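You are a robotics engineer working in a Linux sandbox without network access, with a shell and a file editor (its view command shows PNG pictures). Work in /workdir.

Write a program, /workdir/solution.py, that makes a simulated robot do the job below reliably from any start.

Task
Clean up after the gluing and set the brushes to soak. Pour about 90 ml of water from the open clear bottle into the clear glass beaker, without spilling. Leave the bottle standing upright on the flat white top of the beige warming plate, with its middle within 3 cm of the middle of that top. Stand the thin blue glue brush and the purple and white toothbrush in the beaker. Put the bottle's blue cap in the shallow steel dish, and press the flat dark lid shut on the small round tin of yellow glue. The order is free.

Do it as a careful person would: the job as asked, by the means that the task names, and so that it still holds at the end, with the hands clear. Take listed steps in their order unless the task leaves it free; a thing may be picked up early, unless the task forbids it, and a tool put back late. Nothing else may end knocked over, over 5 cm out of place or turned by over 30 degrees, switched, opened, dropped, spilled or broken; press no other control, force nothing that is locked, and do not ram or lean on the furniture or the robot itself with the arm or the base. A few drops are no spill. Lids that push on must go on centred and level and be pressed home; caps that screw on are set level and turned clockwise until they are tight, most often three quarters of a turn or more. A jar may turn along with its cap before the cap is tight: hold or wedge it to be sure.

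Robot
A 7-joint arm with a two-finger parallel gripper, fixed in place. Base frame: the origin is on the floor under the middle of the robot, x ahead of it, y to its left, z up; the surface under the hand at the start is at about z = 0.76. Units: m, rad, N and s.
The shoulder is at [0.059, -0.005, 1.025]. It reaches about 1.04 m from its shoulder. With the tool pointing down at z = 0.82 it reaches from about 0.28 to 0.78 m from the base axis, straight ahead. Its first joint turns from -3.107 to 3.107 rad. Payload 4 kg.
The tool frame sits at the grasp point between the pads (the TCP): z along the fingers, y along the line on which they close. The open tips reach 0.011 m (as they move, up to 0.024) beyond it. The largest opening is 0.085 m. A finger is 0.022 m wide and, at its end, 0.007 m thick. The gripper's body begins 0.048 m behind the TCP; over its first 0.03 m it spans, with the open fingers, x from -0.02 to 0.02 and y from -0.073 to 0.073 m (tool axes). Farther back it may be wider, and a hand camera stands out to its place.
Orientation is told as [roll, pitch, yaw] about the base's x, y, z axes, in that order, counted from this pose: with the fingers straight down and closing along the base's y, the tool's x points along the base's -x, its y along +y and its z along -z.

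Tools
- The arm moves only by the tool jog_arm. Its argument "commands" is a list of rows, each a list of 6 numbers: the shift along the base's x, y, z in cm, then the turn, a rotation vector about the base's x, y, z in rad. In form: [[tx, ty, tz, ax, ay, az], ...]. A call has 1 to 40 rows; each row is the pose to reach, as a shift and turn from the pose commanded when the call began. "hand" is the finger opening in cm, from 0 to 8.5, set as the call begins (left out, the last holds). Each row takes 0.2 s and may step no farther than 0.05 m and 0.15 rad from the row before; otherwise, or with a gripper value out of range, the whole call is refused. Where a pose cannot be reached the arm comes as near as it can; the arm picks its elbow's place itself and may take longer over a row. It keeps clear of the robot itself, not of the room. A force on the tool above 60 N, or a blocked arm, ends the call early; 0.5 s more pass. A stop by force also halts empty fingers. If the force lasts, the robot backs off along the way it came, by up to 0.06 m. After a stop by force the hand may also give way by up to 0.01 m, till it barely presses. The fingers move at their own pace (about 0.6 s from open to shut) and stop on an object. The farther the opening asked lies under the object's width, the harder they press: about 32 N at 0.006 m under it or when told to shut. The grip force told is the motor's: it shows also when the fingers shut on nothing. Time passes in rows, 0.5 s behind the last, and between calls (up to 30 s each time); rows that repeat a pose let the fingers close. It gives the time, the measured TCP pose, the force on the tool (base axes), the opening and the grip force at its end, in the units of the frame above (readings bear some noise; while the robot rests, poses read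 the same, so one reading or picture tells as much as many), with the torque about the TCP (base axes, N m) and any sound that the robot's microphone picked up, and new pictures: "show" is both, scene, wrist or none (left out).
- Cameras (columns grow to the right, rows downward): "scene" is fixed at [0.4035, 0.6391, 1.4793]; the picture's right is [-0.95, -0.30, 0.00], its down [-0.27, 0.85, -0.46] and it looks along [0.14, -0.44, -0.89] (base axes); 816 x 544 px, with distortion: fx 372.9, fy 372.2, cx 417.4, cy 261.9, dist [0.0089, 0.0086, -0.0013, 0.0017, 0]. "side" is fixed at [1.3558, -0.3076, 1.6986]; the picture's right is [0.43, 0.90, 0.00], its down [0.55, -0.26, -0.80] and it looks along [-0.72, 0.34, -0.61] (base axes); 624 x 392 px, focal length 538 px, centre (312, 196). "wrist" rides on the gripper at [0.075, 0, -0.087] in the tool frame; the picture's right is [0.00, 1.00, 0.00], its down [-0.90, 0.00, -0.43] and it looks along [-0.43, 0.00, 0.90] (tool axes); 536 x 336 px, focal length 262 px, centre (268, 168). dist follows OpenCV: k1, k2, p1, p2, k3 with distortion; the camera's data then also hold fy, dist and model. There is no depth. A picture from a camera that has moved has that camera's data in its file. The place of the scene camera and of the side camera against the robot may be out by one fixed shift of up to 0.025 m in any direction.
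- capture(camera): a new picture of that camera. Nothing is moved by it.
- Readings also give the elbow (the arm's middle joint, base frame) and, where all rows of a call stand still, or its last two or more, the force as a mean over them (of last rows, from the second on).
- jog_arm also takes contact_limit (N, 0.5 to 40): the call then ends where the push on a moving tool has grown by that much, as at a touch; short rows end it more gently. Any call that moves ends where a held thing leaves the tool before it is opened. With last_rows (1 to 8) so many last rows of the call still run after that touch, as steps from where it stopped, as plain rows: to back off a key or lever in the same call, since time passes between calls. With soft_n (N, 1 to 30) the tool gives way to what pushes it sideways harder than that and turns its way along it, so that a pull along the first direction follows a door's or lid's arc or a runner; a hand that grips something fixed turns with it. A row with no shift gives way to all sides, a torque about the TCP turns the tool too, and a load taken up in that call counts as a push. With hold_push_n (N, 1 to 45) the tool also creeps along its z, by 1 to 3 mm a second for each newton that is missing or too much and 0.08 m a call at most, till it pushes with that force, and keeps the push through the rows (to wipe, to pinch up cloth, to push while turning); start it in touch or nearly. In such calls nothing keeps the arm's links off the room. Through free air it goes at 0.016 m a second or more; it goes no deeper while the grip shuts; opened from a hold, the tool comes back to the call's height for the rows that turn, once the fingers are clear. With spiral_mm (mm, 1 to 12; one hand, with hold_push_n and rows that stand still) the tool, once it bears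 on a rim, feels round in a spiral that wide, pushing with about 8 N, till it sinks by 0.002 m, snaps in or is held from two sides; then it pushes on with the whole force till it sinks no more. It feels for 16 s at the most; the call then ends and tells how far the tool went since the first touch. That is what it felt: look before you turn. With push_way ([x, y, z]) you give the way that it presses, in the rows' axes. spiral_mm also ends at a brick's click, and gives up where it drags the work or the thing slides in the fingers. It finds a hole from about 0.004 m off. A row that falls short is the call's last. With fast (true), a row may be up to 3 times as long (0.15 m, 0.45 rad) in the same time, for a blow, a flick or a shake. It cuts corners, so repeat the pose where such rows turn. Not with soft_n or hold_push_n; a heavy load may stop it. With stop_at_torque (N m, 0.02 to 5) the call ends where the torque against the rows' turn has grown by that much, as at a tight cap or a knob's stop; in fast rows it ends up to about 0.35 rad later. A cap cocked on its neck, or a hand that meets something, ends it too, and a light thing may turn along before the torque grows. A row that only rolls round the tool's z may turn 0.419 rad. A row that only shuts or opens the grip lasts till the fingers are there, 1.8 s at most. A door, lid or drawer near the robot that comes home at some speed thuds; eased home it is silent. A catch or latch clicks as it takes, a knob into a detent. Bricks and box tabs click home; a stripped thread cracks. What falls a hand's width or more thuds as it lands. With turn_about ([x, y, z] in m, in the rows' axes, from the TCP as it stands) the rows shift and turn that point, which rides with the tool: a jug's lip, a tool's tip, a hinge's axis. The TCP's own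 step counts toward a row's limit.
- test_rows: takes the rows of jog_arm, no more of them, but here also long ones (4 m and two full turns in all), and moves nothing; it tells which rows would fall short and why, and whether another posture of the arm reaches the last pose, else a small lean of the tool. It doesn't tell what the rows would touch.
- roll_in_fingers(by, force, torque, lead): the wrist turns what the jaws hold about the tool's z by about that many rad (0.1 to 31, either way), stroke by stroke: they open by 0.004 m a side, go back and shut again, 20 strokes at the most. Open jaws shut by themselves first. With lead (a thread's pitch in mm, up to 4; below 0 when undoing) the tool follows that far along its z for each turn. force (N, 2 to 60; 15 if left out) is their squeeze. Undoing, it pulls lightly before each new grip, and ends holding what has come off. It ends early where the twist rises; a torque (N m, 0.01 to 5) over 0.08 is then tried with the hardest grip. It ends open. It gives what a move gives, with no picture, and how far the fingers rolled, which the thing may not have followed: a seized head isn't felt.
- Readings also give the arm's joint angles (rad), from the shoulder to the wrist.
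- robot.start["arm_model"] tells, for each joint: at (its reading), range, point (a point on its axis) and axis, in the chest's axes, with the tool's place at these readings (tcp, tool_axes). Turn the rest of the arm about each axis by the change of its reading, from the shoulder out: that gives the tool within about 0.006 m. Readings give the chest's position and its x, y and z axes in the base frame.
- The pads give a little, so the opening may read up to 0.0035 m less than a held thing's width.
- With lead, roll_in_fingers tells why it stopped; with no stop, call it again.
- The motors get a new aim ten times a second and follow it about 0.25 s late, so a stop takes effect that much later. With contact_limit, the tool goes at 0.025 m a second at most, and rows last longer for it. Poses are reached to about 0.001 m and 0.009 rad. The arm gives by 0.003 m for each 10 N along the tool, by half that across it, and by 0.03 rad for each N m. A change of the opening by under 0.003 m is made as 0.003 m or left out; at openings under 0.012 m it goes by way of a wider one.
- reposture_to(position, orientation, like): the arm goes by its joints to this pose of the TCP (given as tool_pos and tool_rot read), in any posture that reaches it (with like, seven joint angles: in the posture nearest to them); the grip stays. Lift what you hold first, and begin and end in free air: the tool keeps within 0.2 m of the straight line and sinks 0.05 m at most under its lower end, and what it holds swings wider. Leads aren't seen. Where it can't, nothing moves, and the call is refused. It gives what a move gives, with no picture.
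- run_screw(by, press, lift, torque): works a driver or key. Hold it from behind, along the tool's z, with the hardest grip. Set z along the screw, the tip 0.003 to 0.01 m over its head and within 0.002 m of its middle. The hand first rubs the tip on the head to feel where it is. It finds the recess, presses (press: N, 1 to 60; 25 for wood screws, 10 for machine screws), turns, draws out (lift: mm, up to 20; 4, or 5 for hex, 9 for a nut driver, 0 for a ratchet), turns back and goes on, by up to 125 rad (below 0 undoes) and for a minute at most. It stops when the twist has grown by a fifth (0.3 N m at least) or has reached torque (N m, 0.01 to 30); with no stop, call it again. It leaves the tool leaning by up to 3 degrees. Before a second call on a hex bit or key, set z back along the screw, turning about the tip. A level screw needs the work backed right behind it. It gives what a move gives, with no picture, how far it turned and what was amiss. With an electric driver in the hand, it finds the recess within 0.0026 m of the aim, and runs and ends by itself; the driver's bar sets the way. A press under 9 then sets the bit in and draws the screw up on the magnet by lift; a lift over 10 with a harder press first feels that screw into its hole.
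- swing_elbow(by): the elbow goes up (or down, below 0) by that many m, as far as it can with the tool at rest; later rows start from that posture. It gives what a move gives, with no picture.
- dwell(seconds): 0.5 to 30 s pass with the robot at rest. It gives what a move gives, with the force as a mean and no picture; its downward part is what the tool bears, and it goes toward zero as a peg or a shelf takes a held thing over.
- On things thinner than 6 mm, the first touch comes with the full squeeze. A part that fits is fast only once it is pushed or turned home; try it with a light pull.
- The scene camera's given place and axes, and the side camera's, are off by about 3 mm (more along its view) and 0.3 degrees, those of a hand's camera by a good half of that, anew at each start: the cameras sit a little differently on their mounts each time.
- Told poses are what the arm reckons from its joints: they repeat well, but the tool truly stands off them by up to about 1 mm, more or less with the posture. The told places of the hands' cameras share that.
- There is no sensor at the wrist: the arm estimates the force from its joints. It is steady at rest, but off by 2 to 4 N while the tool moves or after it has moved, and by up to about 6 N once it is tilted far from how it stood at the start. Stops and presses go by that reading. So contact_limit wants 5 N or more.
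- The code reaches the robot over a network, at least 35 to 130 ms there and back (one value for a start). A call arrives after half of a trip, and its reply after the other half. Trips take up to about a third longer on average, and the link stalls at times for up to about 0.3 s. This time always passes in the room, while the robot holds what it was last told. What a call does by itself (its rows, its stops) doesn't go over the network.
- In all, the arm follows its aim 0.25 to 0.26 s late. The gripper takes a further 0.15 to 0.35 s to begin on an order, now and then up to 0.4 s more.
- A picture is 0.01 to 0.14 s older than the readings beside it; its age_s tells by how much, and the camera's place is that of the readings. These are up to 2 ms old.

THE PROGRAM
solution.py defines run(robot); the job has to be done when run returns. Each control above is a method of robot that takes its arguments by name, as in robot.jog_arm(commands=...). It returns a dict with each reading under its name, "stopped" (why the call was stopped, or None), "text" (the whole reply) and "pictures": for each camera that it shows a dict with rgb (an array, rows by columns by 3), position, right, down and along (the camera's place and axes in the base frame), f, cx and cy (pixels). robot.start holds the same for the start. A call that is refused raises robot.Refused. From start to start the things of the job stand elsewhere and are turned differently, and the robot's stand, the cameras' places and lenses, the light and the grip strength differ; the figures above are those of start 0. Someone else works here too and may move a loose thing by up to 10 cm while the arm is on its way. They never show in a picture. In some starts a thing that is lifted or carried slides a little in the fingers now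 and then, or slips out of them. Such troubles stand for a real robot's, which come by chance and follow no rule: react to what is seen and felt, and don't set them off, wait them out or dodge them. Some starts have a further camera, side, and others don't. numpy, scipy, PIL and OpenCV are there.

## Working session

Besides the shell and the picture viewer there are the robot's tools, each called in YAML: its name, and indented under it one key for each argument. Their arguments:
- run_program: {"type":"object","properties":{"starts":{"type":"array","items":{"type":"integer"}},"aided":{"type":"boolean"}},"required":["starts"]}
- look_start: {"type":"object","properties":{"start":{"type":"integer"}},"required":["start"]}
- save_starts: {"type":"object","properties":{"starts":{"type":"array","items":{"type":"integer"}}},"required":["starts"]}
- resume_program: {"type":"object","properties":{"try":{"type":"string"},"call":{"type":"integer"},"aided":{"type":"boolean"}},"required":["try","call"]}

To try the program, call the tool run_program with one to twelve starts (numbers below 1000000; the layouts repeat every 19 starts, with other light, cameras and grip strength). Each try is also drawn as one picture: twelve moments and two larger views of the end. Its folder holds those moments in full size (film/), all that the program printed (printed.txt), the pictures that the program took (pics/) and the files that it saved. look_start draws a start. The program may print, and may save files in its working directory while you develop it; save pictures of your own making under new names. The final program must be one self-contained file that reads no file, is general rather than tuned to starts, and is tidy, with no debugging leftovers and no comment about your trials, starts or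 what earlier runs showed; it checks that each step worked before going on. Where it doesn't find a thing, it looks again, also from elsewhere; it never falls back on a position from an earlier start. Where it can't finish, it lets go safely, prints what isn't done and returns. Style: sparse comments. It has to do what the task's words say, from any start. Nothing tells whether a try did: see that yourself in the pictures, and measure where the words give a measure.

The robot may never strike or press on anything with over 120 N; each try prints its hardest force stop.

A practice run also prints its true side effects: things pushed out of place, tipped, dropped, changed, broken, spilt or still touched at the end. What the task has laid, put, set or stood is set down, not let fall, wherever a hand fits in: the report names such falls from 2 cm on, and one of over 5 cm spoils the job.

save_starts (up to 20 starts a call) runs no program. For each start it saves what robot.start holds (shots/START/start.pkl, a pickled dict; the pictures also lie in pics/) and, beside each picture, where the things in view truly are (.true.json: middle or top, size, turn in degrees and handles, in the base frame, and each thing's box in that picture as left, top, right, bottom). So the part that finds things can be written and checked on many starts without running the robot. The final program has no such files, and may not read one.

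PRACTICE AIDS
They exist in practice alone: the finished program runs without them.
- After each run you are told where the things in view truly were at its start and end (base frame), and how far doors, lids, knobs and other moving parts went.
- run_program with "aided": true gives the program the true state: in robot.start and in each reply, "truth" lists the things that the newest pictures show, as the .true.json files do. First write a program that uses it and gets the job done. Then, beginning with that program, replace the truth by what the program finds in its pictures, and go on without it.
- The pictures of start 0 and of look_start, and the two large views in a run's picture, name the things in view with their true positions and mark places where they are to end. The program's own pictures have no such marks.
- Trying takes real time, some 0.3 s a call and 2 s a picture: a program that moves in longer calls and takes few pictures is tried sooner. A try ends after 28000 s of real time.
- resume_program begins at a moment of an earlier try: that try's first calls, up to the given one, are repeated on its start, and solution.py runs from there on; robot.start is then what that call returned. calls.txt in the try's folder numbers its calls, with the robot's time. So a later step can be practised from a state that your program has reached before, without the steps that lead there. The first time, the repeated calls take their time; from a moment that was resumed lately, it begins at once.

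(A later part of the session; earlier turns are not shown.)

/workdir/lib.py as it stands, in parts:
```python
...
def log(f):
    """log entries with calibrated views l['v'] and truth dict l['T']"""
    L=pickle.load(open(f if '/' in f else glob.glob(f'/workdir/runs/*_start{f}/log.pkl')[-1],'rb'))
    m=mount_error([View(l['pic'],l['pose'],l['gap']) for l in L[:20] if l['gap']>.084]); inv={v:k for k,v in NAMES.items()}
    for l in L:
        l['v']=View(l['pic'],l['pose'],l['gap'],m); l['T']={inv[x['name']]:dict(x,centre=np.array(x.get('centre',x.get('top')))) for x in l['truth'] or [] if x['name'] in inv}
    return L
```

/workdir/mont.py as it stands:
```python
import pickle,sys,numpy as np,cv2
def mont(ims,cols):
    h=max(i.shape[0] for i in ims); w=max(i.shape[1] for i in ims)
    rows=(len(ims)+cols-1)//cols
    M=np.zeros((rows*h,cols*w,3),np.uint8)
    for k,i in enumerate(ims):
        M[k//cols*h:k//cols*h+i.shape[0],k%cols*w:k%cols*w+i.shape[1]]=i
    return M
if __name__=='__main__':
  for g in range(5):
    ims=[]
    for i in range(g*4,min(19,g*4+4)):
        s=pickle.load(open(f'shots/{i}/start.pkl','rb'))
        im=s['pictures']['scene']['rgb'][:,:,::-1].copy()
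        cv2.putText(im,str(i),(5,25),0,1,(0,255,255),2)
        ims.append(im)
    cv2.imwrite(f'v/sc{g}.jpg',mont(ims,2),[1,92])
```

```bash
cd /workdir && grep -B2 "left the tool" runs/01[4-7]_*/log.txt runs/020_*/log.txt | grep -E "got|left the" | cut -c6-150; grep -E "stirring|tilt|gauge" runs/020_start61006/log.txt | tail -9; python3 - <<'E'
from lib import *
from mont import mont
L=log('61006'); i=[k for k,l in enumerate(L) if l['tag'].startswith('watch/flowing')][-1]
ims=[np.uint8(L[k]['v'].rgb[0:170,150:390,::-1]) for k in range(i-5,i+1)]
ims=[cv2.resize(x,None,fx=2,fy=2) for x in ims]
L=log('61002'); ims+=[cv2.resize(np.uint8(L[k]['v'].rgb[...,::-1]),(480,340)) for k in (66,67,74)]
cv2.imwrite('v/s.jpg',mont(ims,3),[1,90])
E
```

```text
014_start119/log.txt:  jog 93.6 to [0.2647 0.2932 0.878 ] at [0.2644, 0.2935, 0.8787] load z 0.8104 F [-2.1, -0.6, -2.1] 0.0562 2.1 stopped in ro
014_start119/log.txt:  jog 424.8 to [0.4506 0.2899 0.8338] at [0.4504, 0.2901, 0.9705] load z 0.9467 F [0.2, -0.2, -3.5] 0.0118 0.1 stopped in ro
020_start60001/log.txt-  got bottle 93.3 0.0693 41.5
020_start60001/log.txt:  jog 95.3 to [ 0.3107 -0.0063  0.8783] at [0.3103, -0.0062, 0.8784] load z 0.8099 F [-0.3, -0.3, -1.3] 0.0588 0.1 stopped
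020_start60001/log.txt-  got cap 325.9 0.0468 41.6
020_start60001/log.txt:  jog 328.7 to [0.4802 0.4192 1.07  ] at [0.48, 0.4194, 1.0251] load z 0.9932 F [-0.2, -0.2, 2.1] 0.0279 2.5 stopped in ro
020_start61002/log.txt-  got lid 320.8 0.0633 30.9
020_start61002/log.txt:  reposture stopped 332.0 [0.5411, 0.1736, 1.0696] 0.0348 the held thing left the tool; the commanded pose is now the  : t
020_start61007/log.txt-  got bottle 99.8 0.0689 27.1
020_start61007/log.txt:  jog 103.7 to [0.4421 0.1686 1.07  ] at [0.442, 0.1687, 0.9811] load z 0.9125 F [0.8, 2.0, -2.6] 0.0 22.0 stopped in row 
  tilt 151.8 84.2 left None poured 0.0
   stirring 50 3.3
  tilt 155.1 85.8 left None poured 0.0
   stirring 52 5.5
  tilt 158.3 87.4 left None poured 0.0
   stirring 54 52.6
  tilt 166.8 96.9 left 36.96192900623613 poured 67.5
  tilt 175.5 28.6 left 36.96192900623613 poured 67.5
   gauge 55 96.5
```

View /workdir/v/s.jpg

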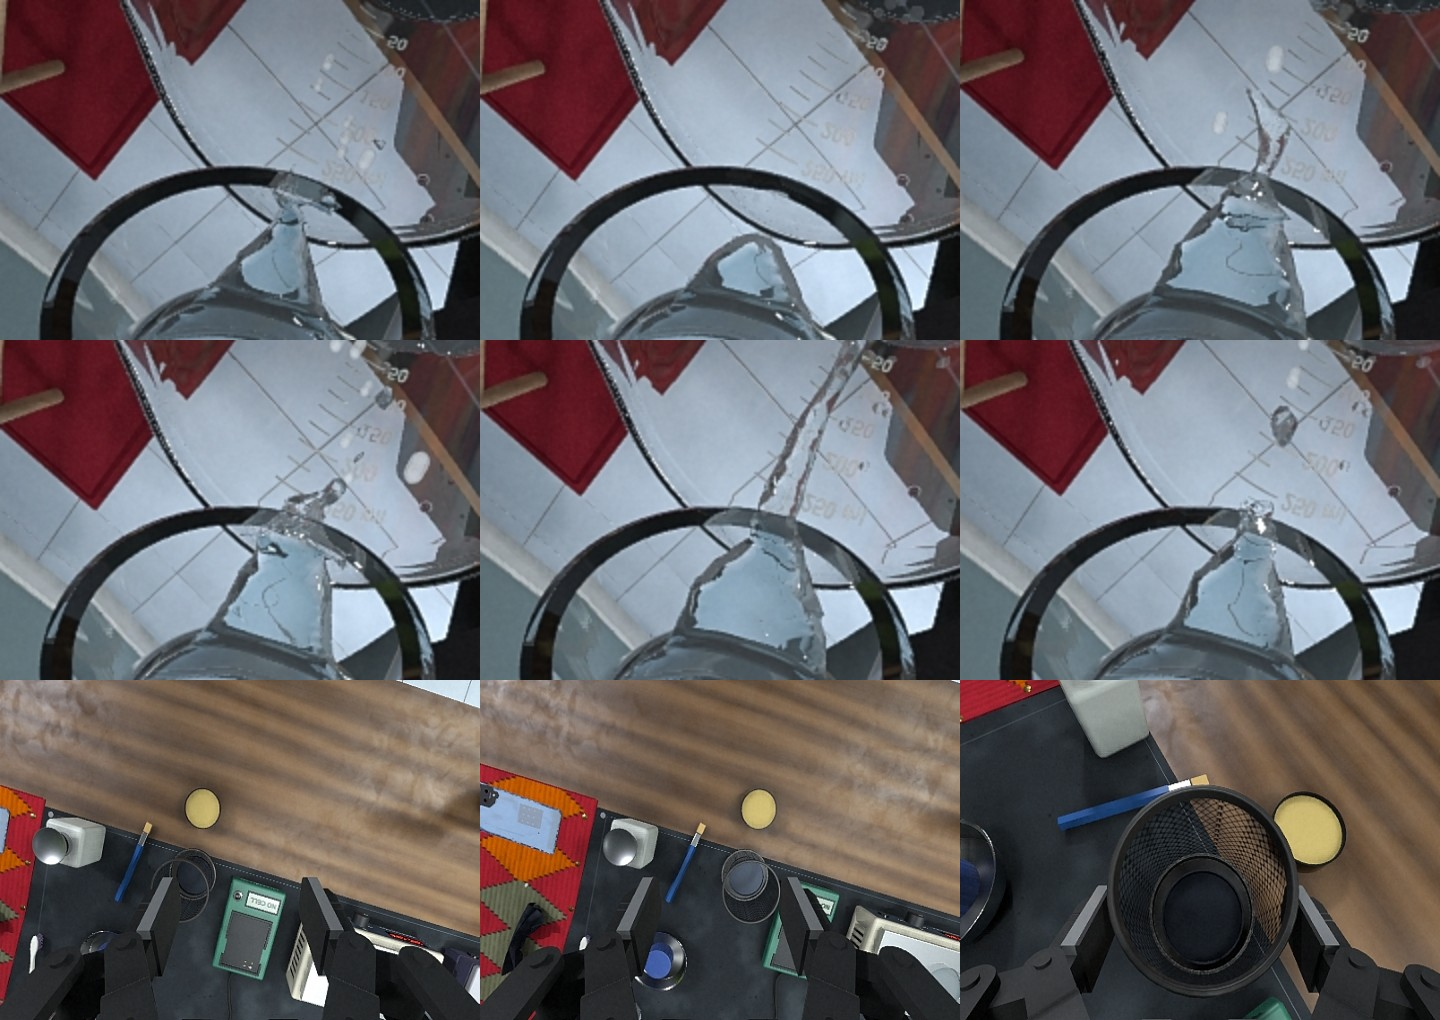

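```bash
cd /workdir && wc -l src/*.py && ls
```

```text
  136 src/a_head.py
  118 src/b_kin.py
   99 src/base0.py
  116 src/c_view.py
  410 src/d_find.py
  127 src/e_arm.py
  232 src/f_bench.py
  161 src/g_hand.py
  325 src/h_job.py
   47 src/i_run.py
 1771 total
__pycache__
b.sh
bak
build.sh
cl.py
cv.py
dry.py
ed.py
exp
fake.py
fix.pkl
gauge.pkl
lg.sh
lib.py
mkrooms.py
mont.py
o1.txt
o2.txt
o3.txt
pics
pv.py
rings.pkl
rooms
runs
scans
scans.py
shots
show.py
sm.py
solution.py
src
start0
t1.py
t10.py
t11.py
t12.py
t13.py
t14.py
t15.py
t16.py
t17.py
t18.py
t19.py
t2.py
t20.py
t21.py
t22.py
t23.py
t24.py
t25.py
t26.py
t27.py
t28.py
t29.py
t3.py
t30.py
t31.py
t32.py
t4.py
t40.py
t41.py
t42.py
t43.py
t44.py
t45.py
t46.py
t47.py
t48.py
t49.py
t5.py
t50.py
t51.py
t52.py
t53.py
t54.py
t55.py
t56.py
t57.py
t58.py
t59.py
t6.py
t7.py
t8.py
t9.py
tin.pkl
v
zoom.py
```

```bash
cd /workdir && cat src/a_head.py src/b_kin.py src/e_arm.py
```

```text
"""Pour the rinse water, park the bottle, soak the brushes, put the cap away and shut the glue tin."""
import copy
from collections import namedtuple
from contextlib import suppress
from functools import partial

import cv2
import numpy as np
from scipy import ndimage, optimize, signal
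from scipy.spatial.transform import Rotation

TABLE = 0.76
UP = np.array([0.0, 0.0, 1.0])
TOOL_DOWN = np.diag([-1.0, 1.0, -1.0])
POLE = np.array([-0.035, 0.158])
CAMERA_AT = np.array([0.075, 0.0, -0.087])
CAMERA_TILT = 0.4456
CAMERA_AXES = np.array([[0.0, 1.0, 0.0], [-0.9024, 0.0, -0.431], [-0.431, 0.0, 0.9024]])


class Failed(Exception):
    """A step did not work."""


class NoWay(Failed):
    """The arm can't get there without touching something."""


# ---------------------------------------------------------------- geometry

def turn(vector):
    vector = np.asarray(vector, float)
    return Rotation.from_rotvec(vector.reshape(-1, 3)).as_matrix().reshape(vector.shape[:-1] + (3, 3))


def turn_of(matrix):
    return Rotation.from_matrix(matrix.reshape(-1, 3, 3)).as_rotvec().reshape(matrix.shape[:-1])


def about_z(angle):
    return turn(np.multiply.outer(angle, UP))


def about_y(angle):
    return turn(np.multiply.outer(angle, [0.0, 1.0, 0.0]))


def heading(angle):
    return np.stack([np.cos(angle), np.sin(angle), np.zeros_like(angle, float)], -1)


def bearing(vector):
    return np.arctan2(vector[..., 1], vector[..., 0])


def wrap(angle):
    return (angle + np.pi) % (2 * np.pi) - np.pi


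def norm(vector):
    return np.linalg.norm(vector, axis=-1)


def unit(vector):
    return vector / np.maximum(norm(vector), 1e-12)[..., None]


def apply(matrix, vector):
    return (matrix @ np.asarray(vector, float)[..., None])[..., 0]


def flipped(matrix):
    return np.swapaxes(matrix, -1, -2)


def at_height(xy, height):
    return np.array([xy[0], xy[1], TABLE]) + np.multiply.outer(height, UP)


def hand_frame(head, lean):
    """Tool axes with the camera on the side of `head` and the fingers leaning that way."""
    return about_z(head) @ about_y(-np.asarray(lean, float)) @ np.diag([1.0, -1.0, -1.0])


def grid(*axes):
    return [a.ravel() for a in np.meshgrid(*axes, indexing="ij")]


def between(a, b, count):
    """Poses on the straight way from a to b, without a itself."""
    spin = turn_of(b[1] @ flipped(a[1]))
    return [(a[0] + (b[0] - a[0]) * s, turn(spin * s) @ a[1]) for s in np.arange(1, count + 1) / count]


def line(a, b, step=0.04, angle=0.12):
    spin = norm(turn_of(b[1] @ flipped(a[1])))
    return between(a, b, max(1, int(np.ceil(max(np.max(norm(b[0] - a[0])) / step, np.max(spin) / angle)))))


def route(poses, step=0.04, angle=0.12):
    return [poses[0]] + [p for a, b in zip(poses, poses[1:]) for p in line(a, b, step, angle)]


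def raised(pose, by):
    return pose[0] + np.multiply.outer(by, UP), pose[1]


def backed(pose, by):
    return pose[0] - by * pose[1][..., 2], pose[1]


def nodded(pose, by):
    """The hand leans less by that angle."""
    return pose[0], pose[1] @ about_y(-np.asarray(by))


def spun(pose, by):
    return pose[0], pose[1] @ about_z(by)


def compose(a, b):
    return a[0] + apply(a[1], b[0]), a[1] @ b[1]


def inverse(pose):
    return -apply(flipped(pose[1]), pose[0]), flipped(pose[1])


def take(pose, index):
    return pose[0][index] if pose[0].ndim > 1 else pose[0], pose[1][index] if pose[1].ndim > 2 else pose[1]


def sighting(frame, point, depth, right=0.0, up=0.0):
    """The tool pose from which the hand camera sees the point that far off its middle."""
    ray = np.stack(np.broadcast_arrays(right, -up, 1.0), -1) @ CAMERA_AXES
    return point - apply(frame, CAMERA_AT + depth * ray), frame

# ---------------------------------------------------------------- arm model

class Kinematics:
    """Works on many postures at once."""

    def __init__(self, start):
        model, chest = start["arm_model"], np.array(start["chest position"])
        self.at, self.limits = np.array(model["at"]), np.array(model["range"])
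        self.points, self.axes = np.array(model["point"]) + chest, unit(np.array(model["axis"], float))
        self.tcp, self.frame = np.array(model["tcp"]) + chest, np.array(model["tool_axes"]).T
        self.skew = np.array([np.cross(np.eye(3), a) for a in self.axes])
        self.shoulder = np.r_[self.points[0, :2], self.points[1, 2]]
        self.lengths = norm(np.diff([self.shoulder, self.points[3], self.points[5], self.tcp], axis=0))

    def forward(self, q):
        sine, versine = np.sin(q - self.at)[..., None, None], 1 - np.cos(q - self.at)[..., None, None]
        turns = np.eye(3) + sine * self.skew + versine * (self.skew @ self.skew)
        frame, shift = np.broadcast_to(np.eye(3), (len(q), 3, 3)), np.zeros((len(q), 3))
        points, axes = np.empty((len(q), 7, 3)), np.empty((len(q), 7, 3))
        for j in range(7):
            points[:, j], axes[:, j] = frame @ self.points[j] + shift, frame @ self.axes[j]
            frame = frame @ turns[:, j]
            shift = points[:, j] - frame @ self.points[j]
        return frame @ self.tcp + shift, frame @ self.frame, points, axes

    def track(self, q, pose, rounds=3):
        """Least joint motion to the pose, as the arm's own controller makes it."""
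        for n in range(rounds + 1):
            tcp, frame, points, axes = self.forward(q)
            spin = 0.5 * np.cross(flipped(frame), flipped(np.broadcast_to(pose[1], frame.shape))).sum(1)
            error = np.concatenate([pose[0] - tcp, 0.3 * spin], -1)
            if n == rounds:
                return q, norm(error), points
            jacobian = np.concatenate([np.cross(axes, tcp[:, None] - points), 0.3 * axes], -1)
            step = apply(jacobian, np.linalg.solve(flipped(jacobian) @ jacobian + 2e-5 * np.eye(6), error[..., None])[..., 0])
            q = q + step * np.minimum(1, 0.5 / np.maximum(np.abs(step).max(1), 1e-9))[:, None]

    def posture(self, pose, swivel):
        """Joint angles for the pose with the elbow swung out of the upright plane by `swivel`."""
        upper, fore, hand = self.lengths
        reach = pose[0] - hand * pose[1][..., 2] - self.shoulder
        reach = np.broadcast_to(reach, (len(swivel), 3))
        way, length = unit(reach), np.clip(norm(reach), 0.15, upper + fore - 1e-3)
        along = (upper ** 2 - fore ** 2 + length ** 2) / (2 * length)
        out = apply(turn(way * swivel[:, None]), unit(UP - way * way[:, 2:]))
        elbow = way * along[:, None] + out * np.sqrt(upper ** 2 - along ** 2)[:, None]
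        side = np.where(np.cos(bearing(elbow) - bearing(reach)) < 0, -1, 1)
        q1, q2 = bearing(elbow * side[:, None]), side * np.arccos(elbow[:, 2] / upper)
        frame = about_z(q1) @ about_y(q2)
        forearm = apply(flipped(frame), unit(reach - elbow))
        q3, q4 = -bearing(forearm), np.arccos(forearm[:, 2])
        rest = flipped(frame @ about_z(-q3) @ about_y(q4)) @ pose[1] @ about_z(np.pi)
        q5, q6 = -bearing(rest[..., 2]), np.arccos(np.clip(rest[:, 2, 2], -1, 1))
        q7 = -np.arctan2(rest[:, 2, 1], -rest[:, 2, 0])
        return self.track(np.stack([q1, q2, q3, q4, q5, q6, q7], -1), pose, 4)[0]

    def slack(self, q):
        return np.minimum(q - self.limits[:, 0], self.limits[:, 1] - q).min(-1)


def tip_reach(gap):
    """How far the finger tips stand beyond the TCP."""
    return np.sqrt(0.057 ** 2 - (gap / 2 - 0.005) ** 2) - 0.0322


def hand_balls(gap):
    """Balls (x, y, z, radius in the tool frame) that cover the hand."""
    tip, half = tip_reach(gap), gap / 2
    balls = [(0, 0, z, 0.046) for z in (-0.115, -0.15, -0.19, -0.23, -0.27)]
    balls += [(0, 0, -0.075, 0.028), (0.055, 0, -0.11, 0.018), (0, 0, -0.31, 0.062)]
    for s in (-1, 1):
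        balls += [(x, s * (half + 0.004), tip - z, 0.006) for x in (-0.006, 0.006) for z in (0.006, 0.016, 0.027)]
        balls += [(0, s * (half + 0.014), tip - 0.044, 0.018), (0, s * (half / 2 + 0.033), tip / 2 - 0.061, 0.021),
                  (0, s * (half / 4 + 0.043), -0.076, 0.022), (0, s * 0.028, -0.08, 0.028),
                  (0.079, s * 0.011, -0.091, 0.022), (-0.044, s * 0.011, -0.091, 0.023),
                  (0.06, s * 0.031, -0.14, 0.023), (0.06, s * 0.01, -0.14, 0.023)]
    return np.array(balls)


class Room:
    """What stands on the bench: fixtures as a field of distances, loose things as upright cylinders."""

    def __init__(self):
        self.cylinders, self.field, self.low, self.cell = {}, np.ones((2, 2, 2)), np.zeros(3), 0.005
        self.leeway = 0.0

    def furnish(self, patch, heights):
        heights = ndimage.maximum_filter(heights, 2)[::2, ::2]
        self.low, self.cell = at_height(patch.low, 0.0), 2 * patch.cell
        if heights.any():
            empty = heights[..., None] <= np.arange(0, 0.4, self.cell)
            self.field = ndimage.distance_transform_edt(empty, sampling=self.cell).astype(np.float32)

    def clearance(self, centres, radii, skip=()):
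        index = np.moveaxis((centres - self.low) / self.cell, -1, 0)
        gap = ndimage.map_coordinates(self.field, index, order=1, mode="nearest")
        for name, parts in self.cylinders.items():
            for xy, radius, top in parts if name not in skip else ():
                flat = np.hypot(centres[..., 0] - xy[0], centres[..., 1] - xy[1]) - radius
                high = centres[..., 2] - TABLE - top
                outside = np.hypot(np.maximum(flat, 0), np.maximum(high, 0))
                gap = np.minimum(gap, outside + np.minimum(np.maximum(flat, high), 0))
        return (gap - radii).min(-1)

    def hand_clearance(self, pose, balls, skip=()):
        centres = pose[0][..., None, :] + balls[:, :3] @ flipped(pose[1])
        big = balls[:, 3] > 0.015
        floor = (centres[..., big, 2] - balls[big, 3]).min(-1) - TABLE + 0.01
        return np.minimum(self.clearance(centres, balls[:, 3], skip) + self.leeway, floor)

    def arm_clearance(self, points):
        s = np.linspace(0, 1, 6)[:, None]
        upper = points[:, 1, None] * (1 - s[2:]) + points[:, 3, None] * s[2:]
        fore = points[:, 3, None] * (1 - s[1:]) + points[:, 5, None] * s[1:]
        centres = np.concatenate([upper, fore], 1)
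        pole = norm(centres[..., :2] - POLE).min(1) - 0.11
        return np.min([self.clearance(centres, 0.06, ["arm"]), centres[..., 2].min(1) - TABLE - 0.16, pole], 0)


# ---------------------------------------------------------------- moving

Leg = namedtuple("Leg", "pose balls skip", defaults=[()])
TRAVEL_HEIGHT = 0.31
IMPOSSIBLE = -9.0


class Arm:
    def __init__(self, robot):
        self.robot, self.last = robot, robot.start
        self.kin, self.room = Kinematics(robot.start), Room()
        self.room.cylinders["arm"] = [(self.kin.shoulder[:2], 0.06, self.kin.shoulder[2] - TABLE + 0.06)]
        self.pose, self.heard = self.measured(), ""

    def measured(self):
        frame = Rotation.from_euler("xyz", self.last["tool_rot"]).as_matrix() @ TOOL_DOWN
        return np.array(self.last["tool_pos"], float), frame

    @property
    def joints(self):
        return np.array(self.last["joint angles"], float)

    @property
    def gap(self):
        return self.last["finger_gap"]

    def follow(self, poses, **options):
        """Returns False if the arm stopped or fell short."""
        for i in range(0, len(poses), 40):
            part = poses[i:i + 40]
            rows = [np.r_[100 * (p - self.pose[0]), turn_of(r @ self.pose[1].T)].tolist() for p, r in part]
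            self.last = self.robot.jog_arm(commands=rows, **options)
            self.heard += self.last["text"].partition("heard:")[2].partition("\n")[0]
            if self.last["stopped"] or "out of reach" in self.last["text"]:
                self.pose = self.measured()
                return False
            self.pose = part[-1]
        return True

    def attempt(self, *poses, step=0.035, angle=0.1, **options):
        path = route([self.pose, *poses], step, angle)[1:]
        return self.follow(path + path[-1:], **options)

    def go(self, *poses, **options):
        if not self.attempt(*poses, **options):
            raise Failed("the arm was stopped on its way")
        real = self.measured()
        if norm(real[0] - self.pose[0]) > 0.0018 or norm(turn_of(real[1] @ self.pose[1].T)) > 0.015:
            self.pose = real

    def grip(self, gap):
        self.follow([self.pose] * 6, hand=100 * float(np.clip(gap, 0, 0.085)))

    def reposture(self, pose, q):
        rot = Rotation.from_matrix(pose[1] @ TOOL_DOWN).as_euler("xyz")
        try:
            self.last = self.robot.reposture_to(position=pose[0].tolist(), orientation=rot.tolist(), like=q.tolist())
        except self.robot.Refused:
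            return False
        self.pose = self.measured()
        if self.last["stopped"]:
            raise Failed("the arm was stopped on its way")
        arrived = norm(self.pose[0] - pose[0]) < 0.004
        if arrived:
            self.pose = pose
        return arrived

    def overhead(self, pose):
        """A pose high above this one, drawn in as far as the arm's reach needs."""
        place = pose[0] + np.maximum(TABLE + TRAVEL_HEIGHT - pose[0][..., 2:], 0) * UP
        wrist = place - self.kin.lengths[2] * pose[1][..., 2] - self.kin.shoulder
        most = np.sqrt(np.maximum((self.kin.lengths[:2].sum() - 0.04) ** 2 - wrist[..., 2] ** 2, 0))
        return place - np.maximum(norm(wrist[..., :2]) - most, 0)[..., None] * heading(bearing(wrist)), pose[1]

    def rehearse(self, q, path):
        """Follows the path in thought. Returns the least room left to the joints' limits and to the arm's links."""
        slack, clear = np.full(len(q), 1.0), np.full(len(q), 1.0)
        for pose in path:
            before = q
            q, error, points = self.kin.track(q, pose, 2)
            lost = (error > 0.002) | (np.abs(q - before).max(1) > 0.5)
            slack = np.minimum(slack, np.where(lost, -1, self.kin.slack(q)))
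            clear = np.minimum(clear, self.room.arm_clearance(points))
        return slack, clear

    def ways(self, legs, cost, from_here=False):
        """Candidates for which all legs can be moved, best first, each as (index, poses, first posture, score)."""
        if from_here:
            legs = [legs[0]._replace(pose=self.pose)] + legs
        clear = np.full(len(cost), 1.0)
        for before, leg in zip(legs, legs[1:]):
            alive = np.flatnonzero(clear > 0)
            for pose in line(take(before.pose, alive), take(leg.pose, alive), 0.02, 0.15) if len(alive) else ():
                clear[alive] = np.minimum(clear[alive], self.room.hand_clearance(pose, leg.balls, leg.skip))
        merit = np.interp(clear, [0.0, 0.007, 0.025], [0.0, 0.45, 0.75]) - cost
        free = np.array([i for i in np.argsort(-merit) if clear[i] > 0], int)
        for part in np.split(free, np.arange(300, len(free), 300)) if len(free) else ():
            index, swivel = grid(part, [0.0] if from_here else [0.0, -0.35, 0.35, -0.7, 0.7])
            poses = [take(leg.pose, index) for leg in legs]
            q = np.tile(self.joints, (len(index), 1)) if from_here else self.kin.posture(poses[0], swivel)
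            slack, links = self.rehearse(q, route(poses))
            score = merit[index] + np.minimum(slack, 0.4) + 6 * np.minimum(links, 0.04) - 0.08 * np.abs(swivel)
            good = np.array([i for i in np.argsort(-score) if slack[i] > 0.08 and links[i] > 0], int)
            for i in good[np.sort(np.unique(index[good], return_index=True)[1])][:30]:
                yield index[i], [take(pose, i) for pose in poses[from_here:]], q[i], score[i]

    def ease(self, legs, cost, leads_on=lambda index: True):
        return next((score for index, _, _, score in self.ways(legs, cost) if leads_on(index)), IMPOSSIBLE)

    def possible(self, *plan):
        return self.ease(*plan) > IMPOSSIBLE

    def set_out(self, legs, cost, leads_on=lambda index: True, steady=False):
        """Goes to the first leg of the best candidate, in a straight line if `steady`. Returns its index and its poses."""
        for index, poses, q, _ in self.ways(legs, cost, steady):
            if not leads_on(index):
                continue
            if steady:
                self.go(poses[0], step=0.025)
                return index, poses
            if self.reposture(poses[0], q):
                slack, links = self.rehearse(self.joints[None], route(poses))
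                if slack[0] > 0.04 and links[0] > -0.005:
                    return index, poses
        raise NoWay("the arm finds no free way")
```

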